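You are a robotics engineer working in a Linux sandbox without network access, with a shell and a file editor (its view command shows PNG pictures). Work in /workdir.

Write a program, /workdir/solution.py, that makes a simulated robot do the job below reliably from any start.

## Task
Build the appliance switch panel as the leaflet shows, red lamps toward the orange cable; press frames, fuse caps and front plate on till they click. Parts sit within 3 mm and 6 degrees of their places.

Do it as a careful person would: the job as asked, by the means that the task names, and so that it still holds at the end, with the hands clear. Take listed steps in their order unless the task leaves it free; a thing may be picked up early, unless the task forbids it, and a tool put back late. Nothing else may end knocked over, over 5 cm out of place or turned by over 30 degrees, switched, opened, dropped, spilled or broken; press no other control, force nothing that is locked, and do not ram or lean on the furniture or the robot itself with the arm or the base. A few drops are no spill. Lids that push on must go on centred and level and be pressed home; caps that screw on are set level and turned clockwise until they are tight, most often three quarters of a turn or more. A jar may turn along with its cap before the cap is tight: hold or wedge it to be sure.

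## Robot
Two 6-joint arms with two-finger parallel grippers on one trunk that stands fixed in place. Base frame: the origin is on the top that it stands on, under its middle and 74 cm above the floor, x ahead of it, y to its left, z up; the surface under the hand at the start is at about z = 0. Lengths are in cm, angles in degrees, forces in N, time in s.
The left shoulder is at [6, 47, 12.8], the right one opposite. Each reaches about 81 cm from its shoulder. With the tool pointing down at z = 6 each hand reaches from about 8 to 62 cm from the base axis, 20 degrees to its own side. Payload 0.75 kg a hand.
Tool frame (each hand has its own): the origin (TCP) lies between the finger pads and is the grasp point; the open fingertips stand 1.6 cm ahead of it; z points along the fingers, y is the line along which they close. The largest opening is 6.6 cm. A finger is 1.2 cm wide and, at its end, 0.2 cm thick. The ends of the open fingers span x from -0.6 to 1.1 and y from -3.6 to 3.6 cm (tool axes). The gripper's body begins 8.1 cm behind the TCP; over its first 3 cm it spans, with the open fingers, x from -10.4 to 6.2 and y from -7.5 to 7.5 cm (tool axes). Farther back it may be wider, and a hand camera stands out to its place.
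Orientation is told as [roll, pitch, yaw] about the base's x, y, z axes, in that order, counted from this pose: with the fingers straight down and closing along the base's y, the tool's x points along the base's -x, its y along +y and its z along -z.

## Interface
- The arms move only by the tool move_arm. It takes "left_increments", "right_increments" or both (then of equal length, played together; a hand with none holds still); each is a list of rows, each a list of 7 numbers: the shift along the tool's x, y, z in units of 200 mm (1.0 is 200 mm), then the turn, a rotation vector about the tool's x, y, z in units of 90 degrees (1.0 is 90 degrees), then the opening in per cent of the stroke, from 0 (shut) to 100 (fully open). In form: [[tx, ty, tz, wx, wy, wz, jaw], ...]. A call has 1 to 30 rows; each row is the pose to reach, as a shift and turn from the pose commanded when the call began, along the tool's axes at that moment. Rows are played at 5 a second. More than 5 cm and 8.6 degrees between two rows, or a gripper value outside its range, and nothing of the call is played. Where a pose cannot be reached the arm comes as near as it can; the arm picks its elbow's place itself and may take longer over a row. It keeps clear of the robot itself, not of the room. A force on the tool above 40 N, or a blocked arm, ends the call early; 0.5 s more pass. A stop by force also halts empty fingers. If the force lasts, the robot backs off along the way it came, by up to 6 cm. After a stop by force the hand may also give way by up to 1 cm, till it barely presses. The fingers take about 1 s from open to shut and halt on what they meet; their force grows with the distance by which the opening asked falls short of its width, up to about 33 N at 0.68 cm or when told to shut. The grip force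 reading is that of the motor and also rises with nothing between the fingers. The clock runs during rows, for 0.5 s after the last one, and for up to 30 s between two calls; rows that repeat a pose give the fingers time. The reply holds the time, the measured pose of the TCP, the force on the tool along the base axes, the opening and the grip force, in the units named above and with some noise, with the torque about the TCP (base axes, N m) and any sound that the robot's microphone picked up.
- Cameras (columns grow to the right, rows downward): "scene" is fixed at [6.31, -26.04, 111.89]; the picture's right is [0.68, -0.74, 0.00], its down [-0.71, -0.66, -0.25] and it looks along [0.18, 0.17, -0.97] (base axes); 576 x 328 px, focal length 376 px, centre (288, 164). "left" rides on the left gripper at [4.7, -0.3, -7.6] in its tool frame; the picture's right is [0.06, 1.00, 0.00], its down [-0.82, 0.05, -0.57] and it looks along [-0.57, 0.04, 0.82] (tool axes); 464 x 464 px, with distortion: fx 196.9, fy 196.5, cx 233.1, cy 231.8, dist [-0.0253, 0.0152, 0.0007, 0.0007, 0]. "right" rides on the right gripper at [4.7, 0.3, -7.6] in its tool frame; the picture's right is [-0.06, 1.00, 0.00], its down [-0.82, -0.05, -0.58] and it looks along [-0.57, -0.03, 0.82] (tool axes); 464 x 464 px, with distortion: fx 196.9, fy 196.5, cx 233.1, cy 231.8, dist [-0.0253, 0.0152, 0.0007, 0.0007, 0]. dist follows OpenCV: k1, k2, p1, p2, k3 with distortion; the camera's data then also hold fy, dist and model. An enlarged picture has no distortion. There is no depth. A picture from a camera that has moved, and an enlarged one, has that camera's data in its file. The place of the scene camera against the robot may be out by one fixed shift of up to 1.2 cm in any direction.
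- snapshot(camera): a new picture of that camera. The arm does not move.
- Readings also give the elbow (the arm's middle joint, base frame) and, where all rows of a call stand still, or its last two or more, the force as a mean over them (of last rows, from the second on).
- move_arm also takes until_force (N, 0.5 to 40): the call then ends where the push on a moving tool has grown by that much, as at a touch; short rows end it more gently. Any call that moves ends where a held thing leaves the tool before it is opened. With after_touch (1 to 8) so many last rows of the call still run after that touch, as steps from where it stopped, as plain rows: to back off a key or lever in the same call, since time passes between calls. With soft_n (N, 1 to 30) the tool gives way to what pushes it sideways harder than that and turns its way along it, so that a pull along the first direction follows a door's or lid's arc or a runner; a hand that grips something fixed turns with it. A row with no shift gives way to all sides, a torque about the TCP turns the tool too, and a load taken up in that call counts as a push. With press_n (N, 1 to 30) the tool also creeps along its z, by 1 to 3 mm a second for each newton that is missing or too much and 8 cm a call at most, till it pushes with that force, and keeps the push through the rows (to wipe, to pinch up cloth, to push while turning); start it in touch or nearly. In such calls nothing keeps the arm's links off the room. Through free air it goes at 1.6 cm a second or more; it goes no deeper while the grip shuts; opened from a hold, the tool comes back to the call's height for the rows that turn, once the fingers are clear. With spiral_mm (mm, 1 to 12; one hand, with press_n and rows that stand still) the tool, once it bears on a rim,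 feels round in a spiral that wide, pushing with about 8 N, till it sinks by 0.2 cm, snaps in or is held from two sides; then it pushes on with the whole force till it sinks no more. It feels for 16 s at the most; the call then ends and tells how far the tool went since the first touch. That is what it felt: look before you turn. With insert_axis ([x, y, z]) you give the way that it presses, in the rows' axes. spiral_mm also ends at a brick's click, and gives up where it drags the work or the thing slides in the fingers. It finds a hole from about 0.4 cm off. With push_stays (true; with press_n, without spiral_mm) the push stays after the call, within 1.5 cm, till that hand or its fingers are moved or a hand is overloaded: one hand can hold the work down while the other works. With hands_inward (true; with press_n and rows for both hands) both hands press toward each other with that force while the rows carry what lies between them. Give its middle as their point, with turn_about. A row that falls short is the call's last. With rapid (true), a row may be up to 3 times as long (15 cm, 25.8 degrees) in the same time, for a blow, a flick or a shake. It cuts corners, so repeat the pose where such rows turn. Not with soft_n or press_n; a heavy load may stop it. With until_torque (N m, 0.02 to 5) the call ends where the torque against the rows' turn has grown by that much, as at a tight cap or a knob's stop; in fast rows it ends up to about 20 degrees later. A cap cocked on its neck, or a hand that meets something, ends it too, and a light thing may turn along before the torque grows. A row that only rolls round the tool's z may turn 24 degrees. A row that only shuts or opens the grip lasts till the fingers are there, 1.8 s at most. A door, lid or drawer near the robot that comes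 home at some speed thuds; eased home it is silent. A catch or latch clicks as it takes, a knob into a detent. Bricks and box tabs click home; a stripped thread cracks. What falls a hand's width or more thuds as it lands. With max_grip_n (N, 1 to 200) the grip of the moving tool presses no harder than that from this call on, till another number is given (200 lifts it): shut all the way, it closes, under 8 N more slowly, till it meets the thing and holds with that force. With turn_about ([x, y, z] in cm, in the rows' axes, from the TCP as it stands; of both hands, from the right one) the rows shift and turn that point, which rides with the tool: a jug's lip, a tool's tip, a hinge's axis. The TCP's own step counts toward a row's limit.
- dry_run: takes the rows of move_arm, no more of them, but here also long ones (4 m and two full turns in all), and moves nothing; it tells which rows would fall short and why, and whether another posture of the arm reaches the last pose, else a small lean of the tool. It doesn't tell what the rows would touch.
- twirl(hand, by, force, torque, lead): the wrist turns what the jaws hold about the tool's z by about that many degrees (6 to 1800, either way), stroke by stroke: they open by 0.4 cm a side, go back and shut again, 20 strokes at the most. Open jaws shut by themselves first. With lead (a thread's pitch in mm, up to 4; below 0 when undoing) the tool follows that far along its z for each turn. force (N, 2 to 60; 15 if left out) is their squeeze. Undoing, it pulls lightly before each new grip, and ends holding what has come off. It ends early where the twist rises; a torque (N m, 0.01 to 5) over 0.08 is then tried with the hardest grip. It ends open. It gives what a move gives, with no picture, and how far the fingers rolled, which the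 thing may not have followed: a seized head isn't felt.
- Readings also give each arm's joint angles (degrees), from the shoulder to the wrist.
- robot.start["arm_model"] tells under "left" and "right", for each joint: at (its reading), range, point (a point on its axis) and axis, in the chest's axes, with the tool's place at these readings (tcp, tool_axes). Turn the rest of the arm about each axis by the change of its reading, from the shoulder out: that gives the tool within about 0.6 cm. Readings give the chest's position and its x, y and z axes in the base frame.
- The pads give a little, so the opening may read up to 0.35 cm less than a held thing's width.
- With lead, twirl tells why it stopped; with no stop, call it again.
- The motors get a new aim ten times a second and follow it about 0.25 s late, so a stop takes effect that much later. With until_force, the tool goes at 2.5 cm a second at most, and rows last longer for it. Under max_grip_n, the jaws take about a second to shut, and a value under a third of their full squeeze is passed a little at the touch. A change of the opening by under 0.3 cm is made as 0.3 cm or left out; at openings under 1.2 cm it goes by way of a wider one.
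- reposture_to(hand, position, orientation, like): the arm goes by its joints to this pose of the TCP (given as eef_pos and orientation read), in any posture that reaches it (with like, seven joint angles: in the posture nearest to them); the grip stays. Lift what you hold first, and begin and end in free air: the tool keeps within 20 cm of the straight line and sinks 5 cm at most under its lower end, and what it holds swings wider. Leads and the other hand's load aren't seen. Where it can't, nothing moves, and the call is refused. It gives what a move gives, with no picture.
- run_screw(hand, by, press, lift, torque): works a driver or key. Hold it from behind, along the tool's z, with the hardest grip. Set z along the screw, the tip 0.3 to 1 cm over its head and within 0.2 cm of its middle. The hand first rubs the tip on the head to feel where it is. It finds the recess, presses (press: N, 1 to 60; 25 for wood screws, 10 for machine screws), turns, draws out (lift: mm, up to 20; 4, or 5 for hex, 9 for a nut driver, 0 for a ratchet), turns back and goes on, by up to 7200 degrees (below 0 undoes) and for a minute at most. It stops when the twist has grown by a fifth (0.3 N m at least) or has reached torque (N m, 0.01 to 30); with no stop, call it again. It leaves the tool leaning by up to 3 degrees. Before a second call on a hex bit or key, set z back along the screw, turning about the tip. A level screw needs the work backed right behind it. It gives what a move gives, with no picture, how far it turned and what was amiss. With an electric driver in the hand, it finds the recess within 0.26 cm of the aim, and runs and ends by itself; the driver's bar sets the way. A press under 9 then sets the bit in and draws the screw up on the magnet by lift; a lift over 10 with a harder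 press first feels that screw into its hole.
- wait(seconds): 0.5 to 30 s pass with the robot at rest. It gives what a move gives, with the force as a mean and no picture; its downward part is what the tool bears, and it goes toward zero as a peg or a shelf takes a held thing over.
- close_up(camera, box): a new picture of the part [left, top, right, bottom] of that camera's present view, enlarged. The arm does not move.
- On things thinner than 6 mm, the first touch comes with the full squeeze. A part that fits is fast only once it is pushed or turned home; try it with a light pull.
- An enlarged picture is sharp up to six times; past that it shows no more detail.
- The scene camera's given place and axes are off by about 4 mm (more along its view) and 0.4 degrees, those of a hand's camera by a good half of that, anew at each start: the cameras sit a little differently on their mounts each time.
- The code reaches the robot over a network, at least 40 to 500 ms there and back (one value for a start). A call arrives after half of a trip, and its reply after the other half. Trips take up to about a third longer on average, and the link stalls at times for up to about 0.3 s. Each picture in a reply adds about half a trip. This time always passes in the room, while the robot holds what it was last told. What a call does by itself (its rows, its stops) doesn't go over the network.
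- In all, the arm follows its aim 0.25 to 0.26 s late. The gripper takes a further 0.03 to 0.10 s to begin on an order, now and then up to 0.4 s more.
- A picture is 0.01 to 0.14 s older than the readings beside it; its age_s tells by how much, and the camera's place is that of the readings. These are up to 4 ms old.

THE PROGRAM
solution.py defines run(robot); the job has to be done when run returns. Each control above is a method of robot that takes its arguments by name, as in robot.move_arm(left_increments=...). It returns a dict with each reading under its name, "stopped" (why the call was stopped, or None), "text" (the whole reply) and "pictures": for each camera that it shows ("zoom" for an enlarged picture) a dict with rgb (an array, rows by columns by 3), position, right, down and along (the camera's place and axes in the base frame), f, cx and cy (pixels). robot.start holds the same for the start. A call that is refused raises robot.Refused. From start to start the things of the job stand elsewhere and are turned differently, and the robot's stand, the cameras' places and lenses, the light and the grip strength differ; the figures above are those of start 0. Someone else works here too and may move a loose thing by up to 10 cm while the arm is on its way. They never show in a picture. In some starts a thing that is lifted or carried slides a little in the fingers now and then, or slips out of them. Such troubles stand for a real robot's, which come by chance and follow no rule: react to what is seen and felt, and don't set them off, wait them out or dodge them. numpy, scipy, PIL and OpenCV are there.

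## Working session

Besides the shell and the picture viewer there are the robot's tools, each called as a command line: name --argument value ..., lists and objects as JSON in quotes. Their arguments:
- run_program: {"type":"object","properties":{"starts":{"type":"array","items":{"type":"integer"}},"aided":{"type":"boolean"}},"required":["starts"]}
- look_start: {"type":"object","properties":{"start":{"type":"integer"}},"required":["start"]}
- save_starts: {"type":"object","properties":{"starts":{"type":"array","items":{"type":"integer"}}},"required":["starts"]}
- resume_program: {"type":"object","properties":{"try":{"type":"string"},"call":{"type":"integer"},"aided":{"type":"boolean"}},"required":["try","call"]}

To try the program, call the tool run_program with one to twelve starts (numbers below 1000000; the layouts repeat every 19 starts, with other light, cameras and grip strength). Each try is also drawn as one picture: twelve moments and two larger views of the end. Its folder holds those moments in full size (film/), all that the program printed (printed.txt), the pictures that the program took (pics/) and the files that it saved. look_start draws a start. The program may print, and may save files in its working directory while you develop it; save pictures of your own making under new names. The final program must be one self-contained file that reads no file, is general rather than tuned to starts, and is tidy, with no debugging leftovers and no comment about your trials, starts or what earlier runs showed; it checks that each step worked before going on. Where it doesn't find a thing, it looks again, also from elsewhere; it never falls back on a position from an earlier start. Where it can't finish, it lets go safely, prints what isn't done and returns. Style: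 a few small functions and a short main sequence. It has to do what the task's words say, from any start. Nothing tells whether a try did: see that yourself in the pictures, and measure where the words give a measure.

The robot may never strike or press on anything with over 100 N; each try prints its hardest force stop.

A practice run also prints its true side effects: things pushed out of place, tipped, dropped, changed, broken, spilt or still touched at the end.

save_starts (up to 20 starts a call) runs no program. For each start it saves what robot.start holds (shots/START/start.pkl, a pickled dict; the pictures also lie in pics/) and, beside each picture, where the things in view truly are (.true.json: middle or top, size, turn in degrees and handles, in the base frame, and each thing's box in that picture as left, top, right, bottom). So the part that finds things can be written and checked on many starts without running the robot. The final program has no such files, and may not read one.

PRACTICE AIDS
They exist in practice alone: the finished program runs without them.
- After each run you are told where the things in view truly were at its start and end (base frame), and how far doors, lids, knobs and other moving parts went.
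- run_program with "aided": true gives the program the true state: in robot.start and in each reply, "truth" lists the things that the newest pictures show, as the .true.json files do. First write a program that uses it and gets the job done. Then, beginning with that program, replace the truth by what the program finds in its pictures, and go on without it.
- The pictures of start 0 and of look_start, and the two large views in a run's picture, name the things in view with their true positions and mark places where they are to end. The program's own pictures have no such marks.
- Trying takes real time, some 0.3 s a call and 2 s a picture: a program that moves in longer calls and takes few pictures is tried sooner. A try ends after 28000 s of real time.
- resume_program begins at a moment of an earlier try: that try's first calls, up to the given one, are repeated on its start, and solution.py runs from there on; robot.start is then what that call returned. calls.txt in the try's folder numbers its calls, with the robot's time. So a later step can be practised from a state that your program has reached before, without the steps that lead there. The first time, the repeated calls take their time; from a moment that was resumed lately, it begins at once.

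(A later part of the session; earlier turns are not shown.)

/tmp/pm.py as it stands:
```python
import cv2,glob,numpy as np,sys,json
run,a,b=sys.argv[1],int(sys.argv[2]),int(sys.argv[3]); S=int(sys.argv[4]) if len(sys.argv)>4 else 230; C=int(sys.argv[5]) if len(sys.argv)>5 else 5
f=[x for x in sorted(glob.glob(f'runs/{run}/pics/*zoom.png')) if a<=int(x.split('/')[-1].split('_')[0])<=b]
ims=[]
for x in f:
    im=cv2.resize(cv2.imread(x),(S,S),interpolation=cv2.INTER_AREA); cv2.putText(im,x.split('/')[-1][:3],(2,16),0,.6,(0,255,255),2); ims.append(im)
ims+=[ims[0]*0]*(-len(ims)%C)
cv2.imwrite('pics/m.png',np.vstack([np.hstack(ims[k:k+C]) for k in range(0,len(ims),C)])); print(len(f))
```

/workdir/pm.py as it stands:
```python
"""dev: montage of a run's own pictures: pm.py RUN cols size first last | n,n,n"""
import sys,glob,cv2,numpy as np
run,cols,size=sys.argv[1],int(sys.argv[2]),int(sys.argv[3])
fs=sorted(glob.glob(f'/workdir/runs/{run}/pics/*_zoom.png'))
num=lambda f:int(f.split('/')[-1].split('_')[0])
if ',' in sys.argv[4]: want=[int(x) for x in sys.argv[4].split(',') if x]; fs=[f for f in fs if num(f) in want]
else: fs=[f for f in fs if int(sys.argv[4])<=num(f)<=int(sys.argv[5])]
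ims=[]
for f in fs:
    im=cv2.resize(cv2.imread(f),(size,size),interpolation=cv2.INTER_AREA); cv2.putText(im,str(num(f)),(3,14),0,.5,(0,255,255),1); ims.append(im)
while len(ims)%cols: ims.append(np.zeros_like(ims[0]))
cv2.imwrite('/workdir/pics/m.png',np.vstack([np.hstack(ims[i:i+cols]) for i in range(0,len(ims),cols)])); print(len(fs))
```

```bash
cd /workdir; cat harness.py; cat dev.py | head -120; cat build.py; cat hook_stress.txt; python3 /tmp/pm.py 071_start188 671 706 300 5
```

```text
import sys; sys.path.insert(0,'/workdir')
import os; os.environ['OMP_NUM_THREADS']='1'; os.environ['OPENBLAS_NUM_THREADS']='1'
from dev import *
g=load(); globals().update({k:v for k,v in g.items() if k[0]!='_'}); cv2.setNumThreads(1)
import traceback
RESUME=open('/workdir/resume.txt').read().split()
def run(robot):
    try:
        if RESUME: w,first=restore(g,robot,'/workdir/runs/'+RESUME[0])
        else:
            w,first=World(Spy(robot)),0; w.find_box(); w.calibrate(); w.survey(); note('missing',[k.name for k in w.missing()])
        if os.path.exists('/workdir/hook.py'): exec(open('/workdir/hook.py').read(),dict(g,g=g,w=w,save=save,first=first))
        try:
            for k in range(first,len(LEAFLET)):
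                save(w,f's{k}',k); fill(w,LEAFLET[k])
            save(w,'end',len(LEAFLET)); note('DONE')
        except Stuck as e:
            note('STUCK',LEAFLET[k].name,e); free_hand(w)
        w.use(None)
    except SystemExit: pass
    except Exception:
        note('CRASH',traceback.format_exc()); print('crash',traceback.format_exc()[-200:])
import sys, glob, json, pickle, time
import cv2, numpy as np
np.set_printoptions(precision=2,suppress=True,linewidth=200)
def load(parts=None):
    import types
    m=sys.modules['sol']=types.ModuleType('sol'); g=m.__dict__; g.update(angle=lambda a,b:np.degrees(np.arccos(np.clip(np.dot(a,b)/np.linalg.norm(a)/np.linalg.norm(b),-1,1))),note=note,force=force,truth=truth,raw=raw)
    for f in sorted(glob.glob('/workdir/src/*.py')):
        if parts and f.split('/')[-1][0] not in parts: continue
        exec(compile(open(f).read(),f,'exec'),g)
    return g
def shot(path):
    j=json.load(open(path[:-4]+'.json')); j['rgb']=cv2.imread(path)[:,:,::-1].copy()
    return j
def campose(j):
    M=np.eye(4); R=np.array([j['right'],j['down'],j['along']]).T
    u,_,vt=np.linalg.svd(R); M[:3,:3]=u@vt; M[:3,3]=j['position']; return M
def draw(g,pic,items,others=(),scale=1,step=5):
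    im=np.ascontiguousarray(np.clip(pic.rgb[:,:,::-1]*255,0,255).astype(np.uint8))
    if scale!=1: im=cv2.resize(im,None,fx=scale,fy=scale,interpolation=cv2.INTER_CUBIC)
    for shape,pose in items:
        e=g['outline'](pic,shape,pose,others,step)
        if not len(e[0]): continue
        px,ac,found,w=g['matches'](pic,pose,e,2)
        for p,f,ww in zip(px,found,w):
            c=(0,255,0) if abs(f)<1.3 and ww>0.1 else (0,0,255)
            cv2.circle(im,tuple(np.rint((p*scale-0.5)*16).astype(int).tolist()),16,c,-1,cv2.LINE_AA,4)
    return im

NOTES=[]
def note(*a,**k):
    """dev log: text to log.txt, pictures to notes/"""
    import os
    txt=' '.join(str(np.round(x,2)) if isinstance(x,(np.ndarray,np.floating,float)) else str(x) for x in a)
    if 'picture' in k:
        p=k.pop('picture'); os.makedirs('notes',exist_ok=True); n=len(os.listdir('notes'))
        k.update(jpg=cv2.imencode('.png',np.clip(p.rgb*255+.5,0,255).astype(np.uint8))[1],f=p.f,cx=p.centre[0],cy=p.centre[1],pose=p.pose,text=txt)
        pickle.dump(k,open(f'notes/{n:03d}.pkl','wb')); txt+=f' #{n}'
    open('log.txt','a').write(txt+'\n')
def getnote(g,run,n):
    k=pickle.load(open(f'{run}/notes/{n:03d}.pkl','rb')); k['rgb']=cv2.imdecode(k['jpg'],1)
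    return g['Picture'](k,k['pose'],np.ones(3)),k

def raw(hand,r): open('raw.txt','a').write(json.dumps([hand.name,list(hand.aim),list(hand.joints),r.get(hand.name+'_mean force',r[hand.name+'_contact_force']),r[hand.name+'_wrist_torque']])+'\n')
def force(hand): return np.array(hand.robot.last[hand.name+'_contact_force'])
def truth(hand,point,r=3):
    T=hand.robot.truth or []; out=[]
    for t in T:
        at=t.get('centre',t.get('middle',t.get('top')))
        if at is not None and np.linalg.norm(np.array(at)-point)<r: out.append((t["name"][:11],at,t.get("yaw"),t.get("tilt")))
    return out
class Spy:
    """dev: counts calls and keeps the last reply"""
    def __init__(s,robot,n=0): s.robot=robot; s.n=n; s.start=robot.start; s.Refused=robot.Refused; s.last=None; s.truth=None
    def __getattr__(s,name):
        f=getattr(s.robot,name)
        def call(**k):
            r=f(**k); s.n+=1; s.truth=r.get('truth',s.truth)
            if name!='close_up':
                s.last=r; open('all.txt','a').write(json.dumps([s.n,name,{a:(b[-1] if a.endswith('ments') else b) for a,b in k.items()},r['text']])+'\n')
                if r.get('stopped') or 'heard' in r['text'] or 'press_n' in k or 'reach' in r['text'] or name=='reposture_to' and 0: note(f'  [{s.n}]',name,'spiral' if 'press_n' in k else '',r['time'],'|',' / '.join(l for l in r['text'].split('\n') if not l.startswith(('left_','right_','chest','time','left joints','right joints')))[:260])
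            return r
        return call
class _P(pickle.Pickler):
    def persistent_id(s,o):
        if isinstance(o,Spy): return ('robot',)
        if type(o).__name__=='Kind': return ('kind',o.name)
def save(w,name,extra=None):
    spy=w.hands[0].robot
    _P(open(name+'.pkl','wb')).dump((spy.n,w,extra)); note('saved',name,'at call',spy.n,'t',spy.last and spy.last['time'],'cpu',round(time.process_time()))
def restore(g,robot,path):
    spy=Spy(robot)
    class U(pickle.Unpickler):
        def persistent_load(s,p): return spy if p[0]=='robot' else g['KINDS'][p[1]]
    spy.n,w,extra=U(open(path,'rb')).load(); spy.last=robot.start
    return w,extra
"""dev: makes the self-contained program from src"""
import glob,re,sys,ast
HEAD='''"""Builds the appliance switch panel: frames, switches, fuse modules, fuses, caps and the front plate.

The hand cameras find the box and the parts by fitting their shapes to pictures. Each part is gripped, measured in
the fingers, lowered into its seat and, where it has to click, pressed home. LEAFLET lists the seats in order.
"""
'''
parts=[open(f).read().rstrip('\n') for f in sorted(glob.glob('/workdir/src/*.py'))]
text=HEAD+'\n\n\n'.join(parts)+'\n'
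lines=[l for l in text.split('\n') if not re.match(r'\s*(note\(|firm = fit$)',l)]
text='\n'.join(lines)
tree=ast.parse(text)
names={n.id for n in ast.walk(tree) if isinstance(n,ast.Name)}
assert not names&{'note','force','truth','raw','open'},names&{'note','force','truth','raw','open'}
out=sys.argv[1] if len(sys.argv)>1 else '/workdir/final.py'
open(out,'w').write(text)
print(len(lines),'lines; over 120:',[i+1 for i,l in enumerate(lines) if len(l)>120])
# stress: aim half of the caps' first tries off by 0.1 to 0.35 cm
def _wrap(g):
    import numpy as np
    old=g['aim_at']; rng=np.random.default_rng(); seen=[]
    def aim_at(world,hand,target,height,within):
        if hand.load.part.kind.name=='cap' and hand.load not in seen:
            seen.append(hand.load); a=rng.uniform(0,6.3); r=rng.uniform(.1,.35)*(rng.random()<.5)
            g['note']('stress',float(r)); target=target@g['shift'](r*np.cos(a),r*np.sin(a),0)
        return old(world,hand,target,height,within)
    g['aim_at']=aim_at
_wrap(g)
11
```

```bash
cd /workdir; cmp solution.py old/final_068.py && echo same; ls hook.py 2>/dev/null; cat resume.txt
```

```text
same
```

View /workdir/pics/m.png

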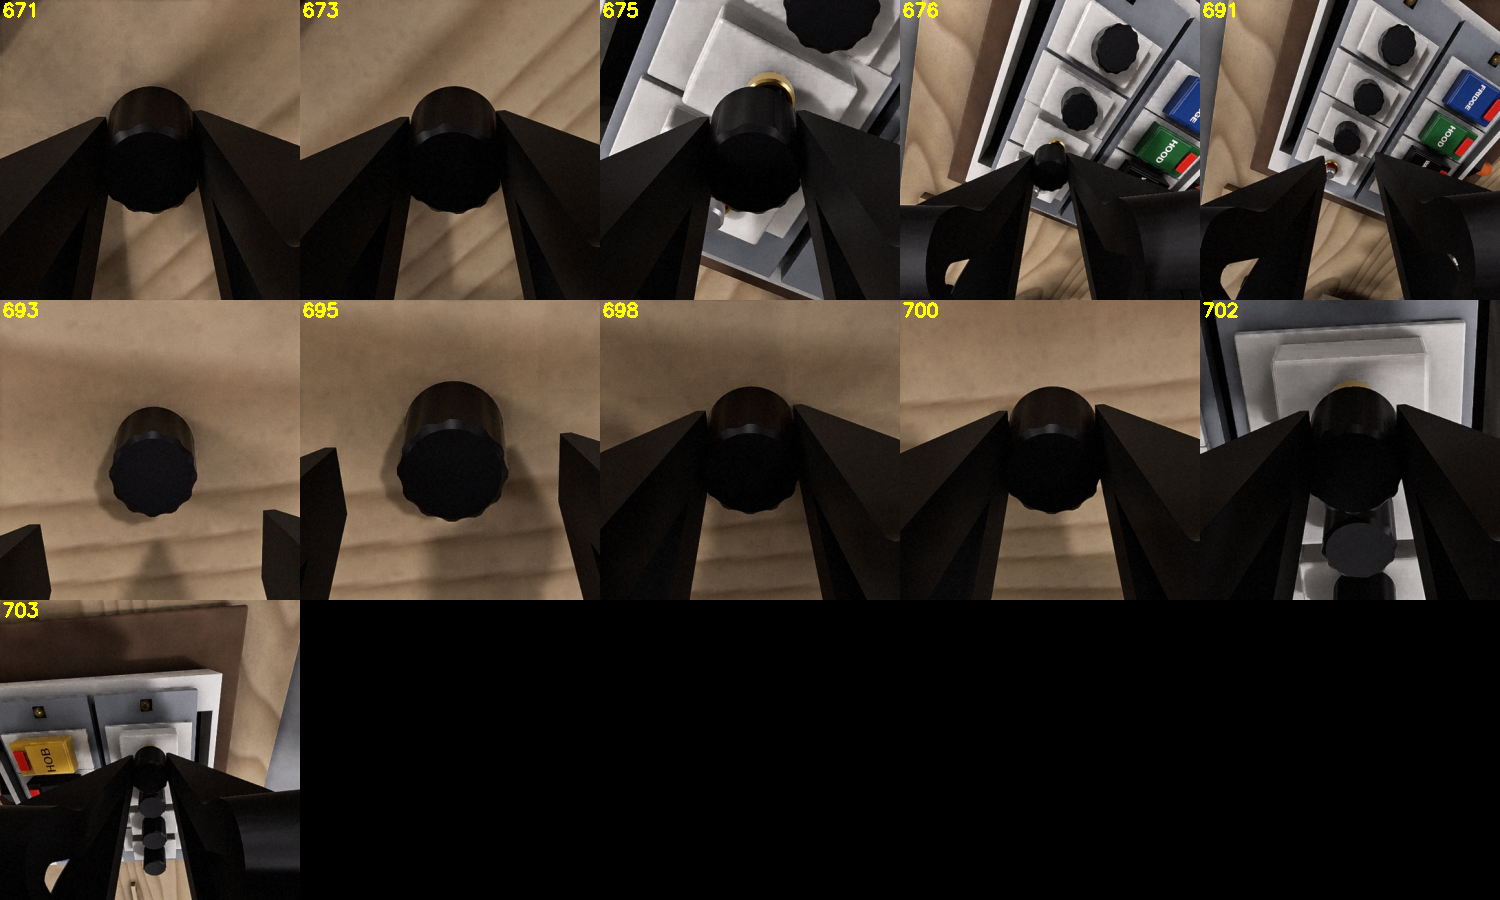

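```bash
cd /workdir; ls runs/071_start188/pics | grep png | sed 's/_zoom.png//' | tr '\n' ' ' | cut -c1000-1600; cat /tmp/pm.py; python3 /tmp/pm.py 071_start188 715 775 320 5
```

```text
6 799 802 804 806 808 811 814 818 820 822 
import cv2,glob,numpy as np,sys,json
run,a,b=sys.argv[1],int(sys.argv[2]),int(sys.argv[3]); S=int(sys.argv[4]) if len(sys.argv)>4 else 230; C=int(sys.argv[5]) if len(sys.argv)>5 else 5
f=[x for x in sorted(glob.glob(f'runs/{run}/pics/*zoom.png')) if a<=int(x.split('/')[-1].split('_')[0])<=b]
ims=[]
for x in f:
    im=cv2.resize(cv2.imread(x),(S,S),interpolation=cv2.INTER_AREA); cv2.putText(im,x.split('/')[-1][:3],(2,16),0,.6,(0,255,255),2); ims.append(im)
ims+=[ims[0]*0]*(-len(ims)%C)
cv2.imwrite('pics/m.png',np.vstack([np.hstack(ims[k:k+C]) for k in range(0,len(ims),C)])); print(len(f))
15
```

View /workdir/pics/m.png

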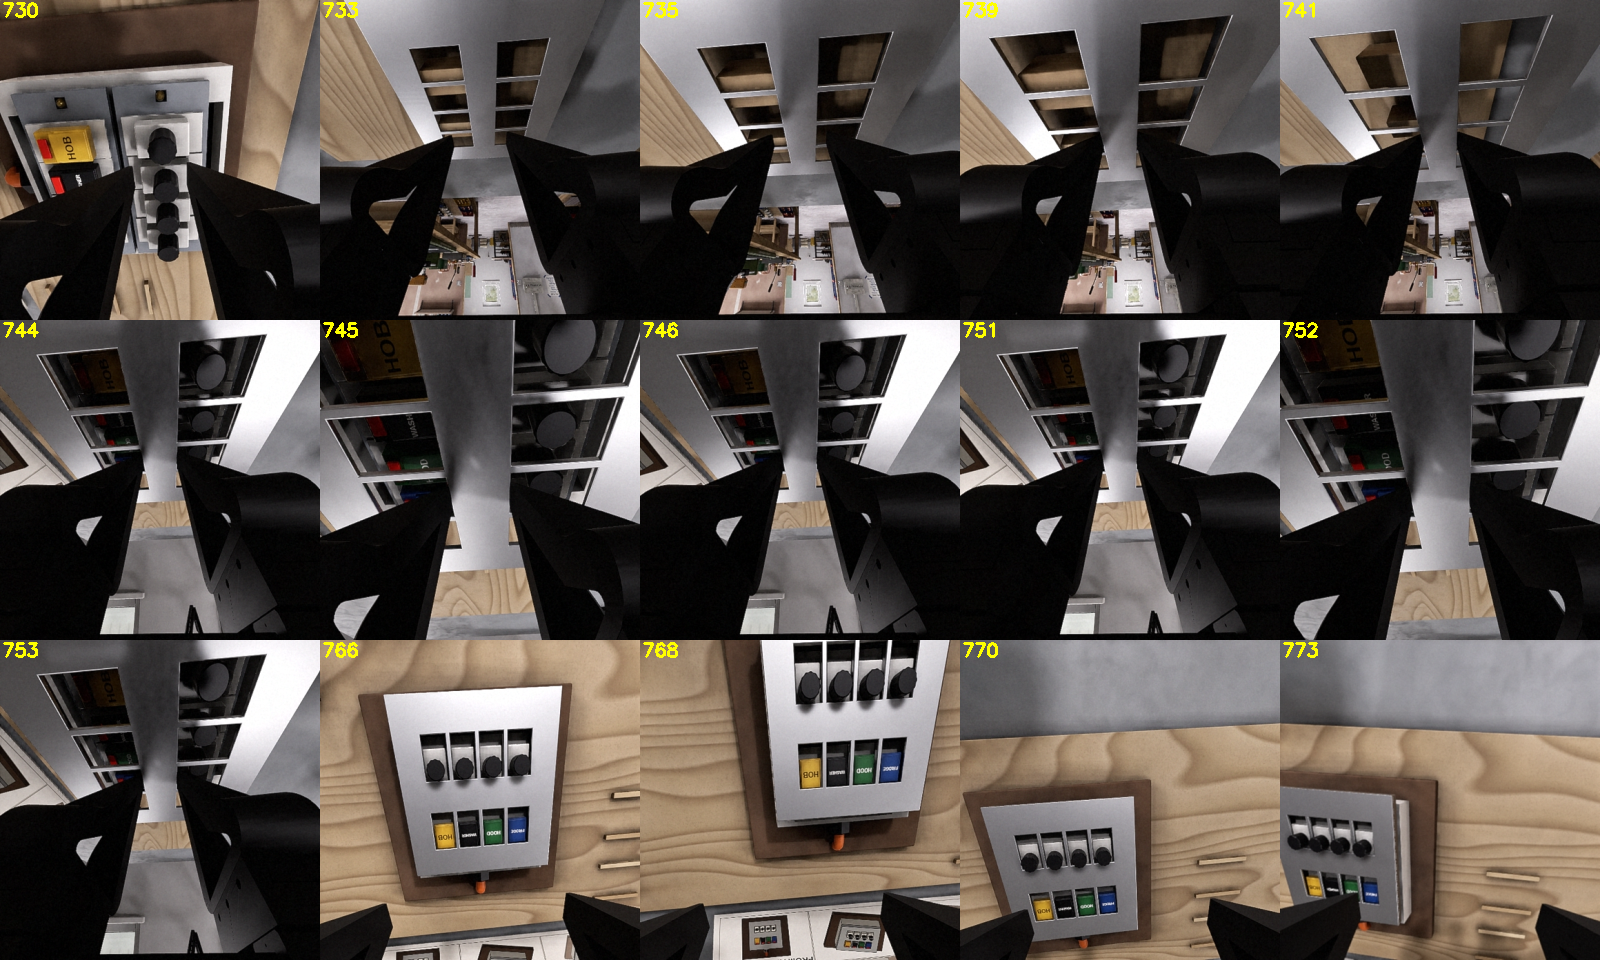

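```bash
cd /workdir; for d in runs/06[0-7]_* runs/05[5-9]_*; do [ -f $d/log.txt ] || continue; awk -v n=$(basename $d) '/PLAN plate/{p=1} p&&/^(panel|PLAN|MISHAP)/{print n, $0} p&&/^cover/{exit}' $d/log.txt | cut -c1-125 | grep -v PLAN | head -2; done | tail -90
```

```text
061_start128 panel [np.float64(0.51), np.float64(0.25)] 780 [-0.03 -0.01  0.    0.2   0.1   0.28] #221
061_start128 panel [np.float64(0.41), np.float64(0.23)] 736 [ 0.01  0.04 -0.01 -0.12  0.03 -0.17] #223
061_start130 panel [np.float64(0.47), np.float64(0.48)] 886 [-0.02  0.06  0.06 -0.09  0.02  0.03] #209
061_start130 panel [np.float64(0.36), np.float64(0.28)] 1373 [-0.01 -0.01 -0.05  0.08  0.07 -0.23] #211
061_start131 panel [np.float64(0.46), np.float64(0.46)] 767 [ 0.02 -0.01  0.08  0.1  -0.    0.17] #204
061_start131 panel [np.float64(0.44), np.float64(0.2)] 728 [ 0.01 -0.02 -0.06 -0.05  0.04 -0.11] #206
061_start133 panel [np.float64(0.52), np.float64(0.31)] 804 [-0.04  0.04  0.02  0.12  0.09  0.48] #207
061_start133 panel [np.float64(0.5), np.float64(0.26)] 731 [-0.01 -0.03 -0.06  0.01  0.   -0.04] #209
061_start134 panel [np.float64(0.56), np.float64(0.55)] 932 [ 0.04  0.04  0.05 -0.03 -0.14 -0.42] #208
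061_start134 panel [np.float64(0.39), np.float64(0.28)] 1305 [-0.   -0.02 -0.01  0.01  0.32 -0.11] #210
061_start135 panel [np.float64(0.51), np.float64(0.51)] 949 [ 0.04  0.02  0.1   0.04 -0.21  0.02] #217
061_start135 panel [np.float64(0.38), np.float64(0.28)] 1333 [-0.03 -0.02 -0.06  0.07  0.17 -0.19] #219
061_start136 panel [np.float64(0.59), np.float64(0.59)] 762 [-0.01 -0.04 -0.03  0.03 -0.07  0.11] #215
061_start136 panel [np.float64(0.46), np.float64(0.22)] 756 [ 0.03 -0.   -0.05 -0.03  0.02  0.1 ] #217
061_start137 panel [np.float64(0.51), np.float64(0.5)] 780 [ 0.09 -0.1   0.03  0.06 -0.22 -0.27] #220
061_start137 panel [np.float64(0.39), np.float64(0.28)] 1195 [-0.   -0.01  0.   -0.02  0.02 -0.  ] #222
061_start138 panel [np.float64(0.46), np.float64(0.46)] 773 [-0.05  0.01  0.15  0.02  0.09 -0.09] #208
061_start138 panel [np.float64(0.44), np.float64(0.44)] 1353 [ 0.01  0.   -0.11 -0.08  0.01  0.06] #210
061_start139 panel [np.float64(0.37), np.float64(0.3)] 1303 [-0.12  0.01 -0.01 -0.01  0.02  0.02] #211
061_start139 panel [np.float64(0.39), np.float64(0.31)] 1320 [ 0.01  0.01 -0.04  0.02  0.04 -0.12] #213
062_start140 panel [np.float64(0.55), np.float64(0.55)] 709 [-0.03  0.02  0.05  0.13  0.07 -0.33] #200
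062_start140 panel [np.float64(0.44), np.float64(0.43)] 768 [-0.03 -0.02 -0.   -0.04  0.01 -0.29] #202
062_start141 panel [np.float64(0.37), np.float64(0.38)] 1339 [-0.02 -0.03  0.07  0.04  0.03 -0.32] #209
062_start141 panel [np.float64(0.32), np.float64(0.24)] 1250 [-0.01 -0.03 -0.06 -0.04  0.06 -0.01] #211
062_start142 panel [np.float64(0.59), np.float64(0.59)] 759 [ 0.03 -0.03  0.06  0.06  0.1   0.37] #213
062_start142 panel [np.float64(0.5), np.float64(0.51)] 769 [-0.04 -0.   -0.07  0.01 -0.04 -0.07] #215
062_start143 panel [np.float64(0.51), np.float64(0.52)] 866 [ 0.03  0.06  0.05 -0.04 -0.05 -0.05] #212
062_start143 panel [np.float64(0.45), np.float64(0.32)] 1296 [-0.03 -0.07  0.02  0.04  0.11 -0.22] #214
062_start144 panel [np.float64(0.44), np.float64(0.31)] 1202 [-0.   -0.01  0.1   0.1   0.08 -0.16] #207
062_start144 panel [np.float64(0.38), np.float64(0.25)] 1191 [ 0.   -0.03 -0.04 -0.02 -0.01 -0.06] #209
062_start145 panel [np.float64(0.49), np.float64(0.25)] 833 [-0.07  0.05  0.08  0.1   0.11  0.49] #219
062_start145 panel [np.float64(0.47), np.float64(0.25)] 739 [-0.03  0.02 -0.04  0.03  0.04  0.01] #221
062_start146 panel [np.float64(0.6), np.float64(0.6)] 754 [ 0.03  0.01  0.03 -0.08  0.08  0.06] #203
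062_start146 panel [np.float64(0.45), np.float64(0.23)] 818 [-0.   -0.09 -0.04  0.21  0.05 -0.14] #205
062_start147 panel [np.float64(0.58), np.float64(0.58)] 731 [ 0.03 -0.01  0.02  0.13  0.04  0.32] #209
062_start147 panel [np.float64(0.5), np.float64(0.25)] 726 [-0.02 -0.04 -0.04 -0.02  0.01 -0.01] #211
062_start148 panel [np.float64(0.43), np.float64(0.43)] 1253 [ 0.05 -0.    0.07 -0.08  0.05 -0.08] #215
062_start148 panel [np.float64(0.44), np.float64(0.44)] 1260 [ 0.   -0.06  0.02 -0.17 -0.07 -0.01] #217
062_start149 panel [np.float64(0.52), np.float64(0.53)] 821 [-0.04 -0.02  0.07 -0.11  0.1  -0.1 ] #199
062_start149 panel [np.float64(0.37), np.float64(0.2)] 1197 [-0.02 -0.01 -0.01  0.13 -0.02  0.07] #201
062_start150 panel [np.float64(0.46), np.float64(0.47)] 831 [ 0.03 -0.    0.09 -0.03  0.02  0.02] #193
062_start150 panel [np.float64(0.35), np.float64(0.26)] 1155 [-0.02  0.03 -0.06  0.03 -0.08 -0.07] #195
062_start151 panel [np.float64(0.57), np.float64(0.57)] 965 [-0.01 -0.03  0.02  0.24  0.12  0.02] #196
062_start151 panel [np.float64(0.38), np.float64(0.15)] 1226 [ 0.    0.02 -0.02  0.04 -0.01  0.06] #198
065_start140 MISHAP dropped by the test
065_start140 MISHAP dropped by the test
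066_start140 MISHAP dropped by the test
067_start164 panel [np.float64(0.5), np.float64(0.29)] 849 [-0.09  0.05  0.11  0.12  0.15  0.29] #206
067_start164 panel [np.float64(0.47), np.float64(0.25)] 756 [-0.02  0.   -0.09  0.08 -0.03 -0.06] #208
067_start165 panel [np.float64(0.51), np.float64(0.51)] 834 [ 0.07 -0.03  0.01  0.08 -0.12  0.4 ] #223
067_start165 panel [np.float64(0.51), np.float64(0.26)] 740 [-0.01 -0.03 -0.02  0.02  0.03 -0.32] #225
067_start166 panel [np.float64(0.56), np.float64(0.55)] 807 [-0.06  0.06  0.04  0.04  0.17 -0.1 ] #206
067_start166 panel [np.float64(0.44), np.float64(0.32)] 822 [ 0.04 -0.01 -0.05 -0.08  0.01  0.05] #208
067_start167 panel [np.float64(0.46), np.float64(0.46)] 801 [ 0.06 -0.01  0.06  0.14 -0.02 -0.11] #220
067_start167 panel [np.float64(0.46), np.float64(0.46)] 776 [ 0.   -0.03  0.02 -0.11  0.11 -0.07] #222
067_start168 panel [np.float64(0.37), np.float64(0.28)] 1347 [-0.01  0.04  0.07  0.04 -0.12 -0.14] #206
067_start168 panel [np.float64(0.32), np.float64(0.23)] 1268 [ 0.01 -0.01 -0.04 -0.09  0.03 -0.17] #208
067_start169 panel [np.float64(0.57), np.float64(0.57)] 929 [ 0.01 -0.03  0.03  0.02 -0.13 -0.21] #217
067_start169 panel [np.float64(0.42), np.float64(0.32)] 1340 [-0.    0.   -0.01 -0.    0.16  0.04] #219
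067_start170 panel [np.float64(0.53), np.float64(0.53)] 919 [-0.03  0.04  0.    0.14 -0.21 -0.18] #216
067_start170 panel [np.float64(0.38), np.float64(0.27)] 1295 [-0.01 -0.03  0.03  0.06  0.19  0.2 ] #218
067_start171 panel [np.float64(0.46), np.float64(0.46)] 814 [-0.04  0.06 -0.01 -0.14  0.04  0.16] #203
067_start171 panel [np.float64(0.41), np.float64(0.11)] 1279 [-0.01 -0.06 -0.01  0.05 -0.07 -0.06] #205
067_start173 panel [np.float64(0.47), np.float64(0.24)] 698 [-0.02 -0.    0.1   0.1   0.17  0.  ] #209
067_start173 panel [np.float64(0.49), np.float64(0.5)] 751 [-0.03 -0.08 -0.13  0.06  0.03  0.21] #211
067_start174 panel [np.float64(0.54), np.float64(0.28)] 737 [-0.03  0.    0.07  0.1   0.12 -0.08] #198
067_start174 panel [np.float64(0.49), np.float64(0.28)] 757 [-0.02  0.03 -0.06 -0.   -0.02  0.04] #200
067_start175 panel [np.float64(0.51), np.float64(0.51)] 801 [ 0.07 -0.05  0.01 -0.06 -0.07 -0.1 ] #216
067_start175 panel [np.float64(0.41), np.float64(0.32)] 1412 [-0.   -0.03 -0.01 -0.01 -0.12  0.03] #218
```

```bash
cd /workdir; ls src; grep -n "class Picture" -A75 src/*.py | cut -d- -f3- | cut -c1-140 | head -210; grep -n "^def matches" -A32 src/*.py | cut -d- -f3-; grep -n "^class Fit" -A50 src/*.py | cut -d- -f3-
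```

```text
a_geom.py
b_models.py
c_vision.py
d_arm.py
e_spot.py
f_world.py
g_grips.py
h_plan.py
i_job.py
j_main.py
src/c_vision.py:3:class Picture:
    """An undistorted picture and the pose of its camera. Its colour cast is that of white; where this is not known,
    the brightest pixels are taken to be white."""

    def __init__(self, shot, pose, white=None):
        if white is None:
            shade = shot["rgb"].mean(-1)
            white = np.median(shot["rgb"][shade >= np.percentile(shade, 98)], 0) + 1
        self.white = white / np.mean(white)
        self.rgb = shot["rgb"] / np.float32(255 * self.white)
        self.f, self.centre, self.pose = shot["f"], np.array([shot["cx"], shot["cy"]]), pose
        self.size = np.array(self.rgb.shape[1::-1])
        self.soft, self.tints, self.maps = {}, None, {}

    def project(self, points):
        seen = apply(inv(self.pose), points)
        return self.f * seen[..., :2] / np.maximum(seen[..., 2:], 0.1) + self.centre

    def rays(self, pixels):
        pixels = np.asarray(pixels, float)
        flat = np.concatenate([(pixels - self.centre) / self.f, np.ones(pixels.shape[:-1] + (1,))], -1)
        return flat @ self.pose[:3, :3].T

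    def on_level(self, pixels, z):
        rays = self.rays(pixels)
        return self.pose[:3, 3] + rays * ((z - self.pose[2, 3]) / rays[..., 2:])

    def holds(self, pixels, margin=0):
        return np.all((pixels >= margin) & (pixels <= self.size - margin), -1)

    def colours(self, pixels, blur=0.8):
        if blur not in self.soft:
            self.soft[blur] = cv2.GaussianBlur(self.rgb, (0, 0), blur)
        at = (np.asarray(pixels) - 0.5).astype(np.float32)
        flat = at.reshape(-1, at.shape[-2] if at.ndim > 2 else 1, 2)
        got = cv2.remap(self.soft[blur], flat[..., 0], flat[..., 1], cv2.INTER_LINEAR, borderMode=cv2.BORDER_REPLICATE)
        return got.reshape(at.shape[:-1] + (3,))

    def paint(self, name):
        """How well each pixel agrees with a paint, from 0 to 1."""
        if self.tints is None:
            red, green, blue = cv2.split(cv2.GaussianBlur(self.rgb, (0, 0), 1) + 0.03)
            self.tints = (red + green + blue) / 3 - 0.03, np.log(red / green), np.log(blue / green)
        if name not in self.maps:
            (shade, a, b), (dark, bright, hue_a, hue_b, stray) = self.tints, PAINTS[name]
            full = np.clip((a * hue_a + b * hue_b) / (hue_a ** 2 + hue_b ** 2 + 1e-6), 0.5, 1.1)
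            self.maps[name] = (np.clip(2 * shade / dark - 1, 0, 1) * np.clip(1 + (bright - shade) / 0.2, 0, 1) *
                               np.exp(-((a - full * hue_a) ** 2 + (b - full * hue_b) ** 2) / (2 * stray ** 2)))
        return self.maps[name]

    def most(self, name, point, radius):
        """The best agreement with a paint within a radius of a point."""
        (x, y), span = self.project(point), radius * self.f / norm(point - self.pose[:3, 3])
        top, bottom, left, right = np.clip([y - span, y + span + 1, x - span, x + span + 1], 0, None).astype(int)
        return float(self.paint(name)[top:bottom, left:right].max(initial=0))


def cast(scene, eye, rays):
    """Follows rays into (solid, pose) pairs: depth, number of the solid (-1: none) and face normal."""
    depth, which, normal = np.full(len(rays), 1e4), np.full(len(rays), -1), np.zeros((len(rays), 3))
    unit = rays / norm(rays, axis=1)[:, None]
    for number, (solid, pose) in enumerate(scene):
        corners = apply(pose, solid.points) - eye
        middle = corners.mean(0)
        near = np.flatnonzero(middle @ middle - (unit @ middle) ** 2 <= ((corners - middle) ** 2).sum(1).max())
        facing = solid.planes[:, :3] @ pose[:3, :3].T
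        slope = rays[near] @ facing.T
        reach = -(facing @ (eye - pose[:3, 3]) + solid.planes[:, 3]) / np.where(slope == 0, 1e-9, slope)
        entry = np.where(slope < 0, reach, -1e9)
        enter, leave = entry.max(1), np.where(slope >= 0, reach, 1e9).min(1)
        hit = (enter < leave) & (enter > 0) & (enter < depth[near])
        depth[near[hit]], which[near[hit]], normal[near[hit]] = enter[hit], number, facing[entry[hit].argmax(1)]
    return depth, which, normal


def placed(shape, pose):
src/c_vision.py:156:def matches(picture, pose, edges, window):
    """For each edge point: its pixel, its normal, the offset of the edge that is seen, and a weight."""
    points, tangents, side, weight = edges
    pixels, across = edge_pixels(picture, pose, points, tangents)
    step = max(0.5, window / 10)
    offsets = np.arange(-np.ceil(window / step) - 1, np.ceil(window / step) + 2) * step
    seen = contrast(picture, pixels, across, side, offsets, 0.8 if window < 6 else 1.2)
    before, at, after = seen[:, :-2], seen[:, 1:-1], seen[:, 2:]
    peaks = np.where((at >= before) & (at > after), at * np.exp(-(offsets[1:-1] / window) ** 2), 0)
    best = peaks.argmax(1)[:, None]
    before, at, after, peak = (np.take_along_axis(a, best, 1)[:, 0] for a in (before, at, after, peaks))
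    found = offsets[best[:, 0] + 1] + step * 0.5 * (after - before) / np.maximum(2 * at - before - after, 1e-6)
    return pixels, across, found, weight * (peak > 0.008) * at ** 2 / (at ** 2 + 0.04 ** 2)


class Fit:
    """The pose of a shape refined on its edges in some pictures.

    spread is how far the guess may be out along and about the shape's own axes, reach how far to search.
    The result has the pose, the share of the edges that were seen, and the doubt that is left in each axis."""

    def __init__(self, pictures, shape, guess, others=(), spread=(1, 1, 1, 5, 5, 5), reach=0.0, step=5.0):
        self.pose, self.share, self.count, self.doubt = guess, 0.0, 0, np.array(spread, float)
        prior = np.diag(1 / np.square(self.doubt))
        for rounds, windows in enumerate(((14, 11, 9), (7, 5, 4), (3, 2.5, 2, 2))[0 if reach else 1:]):
            views = [(p, outline(p, shape, self.pose, others, step)) for p in pictures]
            views = [view for view in views if len(view[1][0]) >= 8]
            if not views:
                return
            if reach and not rounds:
                self.pose = slide(views[0][0], self.pose, views[0][1], reach * self.doubt[:3] / self.doubt[:3].max())
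                windows = windows * (max(spread[3:]) > 3)
            for window in windows:
src/c_vision.py:171:class Fit:
    """The pose of a shape refined on its edges in some pictures.

    spread is how far the guess may be out along and about the shape's own axes, reach how far to search.
    The result has the pose, the share of the edges that were seen, and the doubt that is left in each axis."""

    def __init__(self, pictures, shape, guess, others=(), spread=(1, 1, 1, 5, 5, 5), reach=0.0, step=5.0):
        self.pose, self.share, self.count, self.doubt = guess, 0.0, 0, np.array(spread, float)
        prior = np.diag(1 / np.square(self.doubt))
        for rounds, windows in enumerate(((14, 11, 9), (7, 5, 4), (3, 2.5, 2, 2))[0 if reach else 1:]):
            views = [(p, outline(p, shape, self.pose, others, step)) for p in pictures]
            views = [view for view in views if len(view[1][0]) >= 8]
            if not views:
                return
            if reach and not rounds:
                self.pose = slide(views[0][0], self.pose, views[0][1], reach * self.doubt[:3] / self.doubt[:3].max())
                windows = windows * (max(spread[3:]) > 3)
            for window in windows:
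                self.improve(views, window, guess, prior)

    def improve(self, views, window, guess, prior):
        slopes, gaps, weights, wanted = [], [], [], 0
        for picture, edges in views:
            pixels, across, found, weight = matches(picture, self.pose, edges, window)
            slopes.append(slopes_of(picture, self.pose, edges[0], pixels, across))
            gaps.append(found)
            weights.append(weight)
            wanted += edges[3].sum()
        slopes, gaps, weights = np.concatenate(slopes), np.concatenate(gaps), np.concatenate(weights)
        change, off = np.zeros(6), untwist(inv(guess) @ self.pose)
        for scale in (0.8, 0.5, 0.35, 0.35):
            trust = weights / (1 + ((gaps - slopes @ change) / (scale * window)) ** 2) ** 2
            pull = slopes.T * trust / (0.6 * window) ** 2
            change = np.linalg.solve(pull @ slopes + prior, pull @ gaps - prior @ off)
        self.pose = self.pose @ twist(change)
        self.share = weights[np.abs(gaps - slopes @ change) < 1.3].sum() / wanted
        self.count, self.doubt = len(gaps), np.sqrt(np.diag(inv(pull @ slopes + prior)))


NUDGES = [twist(v) for v in np.eye(6) * 1e-3]
```

```bash
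cd /workdir; cat clips.py; python3 clips.py 067 | cut -c1-200; grep -h "^clip" runs/06[0-7]_*/log.txt | awk '{print $2}' | sort | uniq -c
```

```text
import glob,re,sys,numpy as np
def vec(l,k=0): return np.array(re.findall(r'\[([^\]]*)\]',l)[k].split(),float)
for run in sorted(sum((glob.glob('runs/'+p+'_*') for p in sys.argv[1:]),[])):
    out=None; n=0
    for l in open(run+'/log.txt').read().split('\n'):
        if l.startswith('PLAN'):
            if out: print(out[:260])
            out=None
            if l.startswith('PLAN cap'):
                n+=1
                if n<=5: out=run[-3:]+' '+l.split()[6]+' '+' '.join(l.split(']')[1].split()[:2]); z0=None; last=None
        if out is None: continue
        if l.startswith('stress'): out+=' s'+l.split()[1]
        if l.startswith('down'): v=vec(l); out+=f' | down {np.hypot(*v[:2]):.2f},{v[2]:.2f},F{vec(l,1)[2]:.0f}'
        if l.startswith('   press'):
            p=vec(l); N=l.split()[1]
            if N=='6': z0=p
            last=f' P{N}:{p[2]-z0[2]:.2f}/{np.hypot(*(p-z0)[:2]):.2f}F{vec(l,1)[2]:.0f}'+('*' if 'True' in l else '')
        elif 'heard' in l or 'stops' in l: pass
        elif last: out+=last; last=None
        if l.startswith('felt'): v=vec(l); out+=f' felt {np.hypot(*v[:2]):.2f},{v[2]:.2f}'
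        if l.startswith('clip'): out+=' '+l.split()[1][0]
        if l.startswith('seen'): v=vec(l); out+=f' seen {np.hypot(*v[:2]):.2f},{v[2]:.2f}'
        if l.startswith('MISHAP'): out+=' '+l
    if out: print(out[:260])
164 3.81 right -12 | down 0.18,0.25,F-1 | down 0.03,0.03,F3 P15:-0.02/0.01F21 F P18:-0.11/0.09F19*
164 1.27 right -12 | down 0.16,-0.03,F-1 P15:-0.12/0.01F17* T
164 -1.27 right -6 | down 0.04,-0.06,F2 P15:-0.11/0.05F20* T
164 -3.81 right -6 | down 0.04,-0.03,F0 P6:0.00/0.00F13* T
165 3.81 right -12 | down 0.19,0.26,F3 | down 0.10,0.06,F4 P15:-0.02/0.01F18 F P21:-0.16/0.09F25*
165 1.27 right -12 | down 0.07,-0.01,F2 P15:-0.03/0.02F19 F P15:-0.14/0.03F19*
165 -1.27 right -6 | down 0.06,-0.06,F7 P15:-0.11/0.08F20 F P9:-0.10/0.03F12*
165 -3.81 right -6 | down 0.09,0.02,F2 P15:-0.03/0.06F18 F P15:-0.13/0.04F16*
166 3.81 right -12 | down 0.01,0.02,F2 P15:-0.03/0.00F19 F P18:-0.13/0.06F18*
166 1.27 right -12 | down 0.01,0.02,F-1 P15:-0.05/0.01F16 T
166 -1.27 right -6 | down 0.04,-0.02,F1 P15:-0.14/0.03F16* T
166 -3.81 right 0 | down 0.01,0.07,F0 P9:-0.11/0.01F13* T
167 3.81 left -12 | down 0.07,0.13,F-0 P12:-0.10/0.06F14* T
167 1.27 right -18 | down 0.05,0.06,F2 P15:-0.15/0.00F17* T
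167 -1.27 right -12 | down 0.06,0.01,F3 P12:-0.10/0.04F17* T
167 -3.81 right -12 | down 0.17,0.05,F-0 P12:-0.11/0.04F16* T
168 3.81 right -12 | down 0.10,0.05,F1 P12:-0.09/0.04F15* T
168 1.27 right -12 | down 0.11,-0.05,F1 P15:-0.03/0.01F19 F P18:-0.14/0.03F23*
168 -1.27 right -6 | down 0.04,-0.11,F3 P15:-0.09/0.04F21* T
168 -3.81 right -6 | down 0.10,0.02,F11 P6:0.00/0.00F14* T
169 3.81 right 0 | down 0.08,0.19,F3 | down 0.14,-0.01,F1 P15:-0.02/0.01F18 F P18:-0.11/0.01F22*
169 1.27 right 0 | down 0.06,-0.11,F1 P15:0.02/0.05F20 F P18:-0.14/0.06F21*
169 -1.27 right 0 | down 0.05,0.05,F2 P15:-0.01/0.09F19 F P15:-0.15/0.03F23*
169 -3.81 right 0 | down 0.08,0.05,F-1 P15:-0.03/0.00F18 F P15:-0.11/0.02F20*
170 3.81 right 0 | down 0.13,0.34,F15 | down 0.06,0.04,F12 P12:-0.10/0.04F15* T
170 1.27 right 0 | down 0.01,0.11,F1 P15:-0.16/0.07F16* T
170 -1.27 right 0 | down 0.02,0.05,F-0 P15:-0.05/0.03F19 F P12:-0.11/0.10F16*
170 -3.81 right 0 | down 0.09,-0.04,F1 P15:-0.11/0.08F18 F P12:-0.12/0.03F18*
171 3.81 right 0 | down 0.08,0.09,F-1 P15:-0.04/0.04F17 F P15:-0.10/0.06F21*
171 1.27 right 0 | down 0.12,0.08,F0 P12:-0.09/0.04F16* T
171 -1.27 right 0 | down 0.04,0.03,F0 P15:-0.01/0.03F20 F P15:-0.14/0.03F18*
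171 -3.81 right 0 | down 0.02,0.02,F0 P15:-0.05/0.04F19* T
172 3.81 right -12 | down 0.33,0.33,F-1 | down 0.15,0.05,F2 P15:-0.12/0.05F16* T
172 1.27 right -6 | down 0.13,0.01,F3 P15:-0.04/0.02F19 F MISHAP it does not lie in its seat
172 1.27 right -6 | down 0.24,0.02,F1 P15:-0.03/0.05F20 F P18:-0.13/0.08F17*
172 -1.27 right -6 | down 0.17,0.08,F2 P15:-0.02/0.02F18 F P18:-0.09/0.05F24*
173 3.81 right -12 | down 0.03,0.05,F3 P15:-0.11/0.04F21* T
173 1.27 right -6 | down 0.02,0.05,F4 P9:-0.08/0.04F14* T
173 -1.27 right -6 | down 0.05,0.02,F2 P15:-0.05/0.04F20 F P15:-0.15/0.01F20*
173 -3.81 right -6 | down 0.20,0.35,F3 | down 0.05,0.15,F2 P15:-0.14/0.01F18* T
174 3.81 right -12 | down 0.04,0.04,F-0 P15:-0.02/0.01F20 T
174 1.27 right -12 | down 0.23,0.23,F1 | down 0.08,0.03,F2 P12:-0.12/0.01F14* T
174 -1.27 right -6 | down 0.07,0.03,F3 P15:-0.03/0.05F20 F P15:-0.09/0.05F22*
174 -3.81 right -6 | down 0.12,0.30,F2 | down 0.04,0.04,F12 P12:-0.12/0.04F18* T
175 3.81 left -18 | down 0.09,-0.03,F7 P15:-0.01/0.10F18 F P15:-0.11/0.04F19*
175 1.27 right -18 | down 0.17,0.02,F2 P15:-0.01/0.05F16 F P18:-0.17/0.08F22*
175 -1.27 right -18 | down 0.03,0.03,F2 P12:-0.08/0.02F14* T
175 -3.81 right -12 | down 0.04,0.01,F10 P15:-0.02/0.07F22 F P18:-0.12/0.10F20*
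     44 False
     95 True
```

```bash
cd /workdir; python3 /tmp/pm.py 071_start191 596 632 320 5; sed -n 548,575p runs/071_start191/calls.txt | tr '\n' ';'
```

```text
12
548 834.5 s close_up;549 836.0 s move_arm;550 838.0 s move_arm;551 838.2 s close_up;552 839.7 s move_arm;553 839.9 s close_up;554 845.1 s move_arm;555 847.2 s move_arm;556 847.4 s close_up;557 847.7 s close_up;558 849.7 s move_arm;559 851.0 s move_arm;560 852.2 s move_arm;561 853.5 s move_arm;562 854.6 s move_arm;563 855.6 s move_arm;564 856.7 s move_arm;565 857.8 s move_arm;566 858.6 s move_arm;567 860.5 s move_arm;568 862.0 s move_arm;569 863.1 s wait;570 864.0 s reposture_to;571 864.2 s close_up;572 865.0 s close_up;573 869.0 s move_arm;574 869.2 s close_up;575 870.0 s close_up;
```

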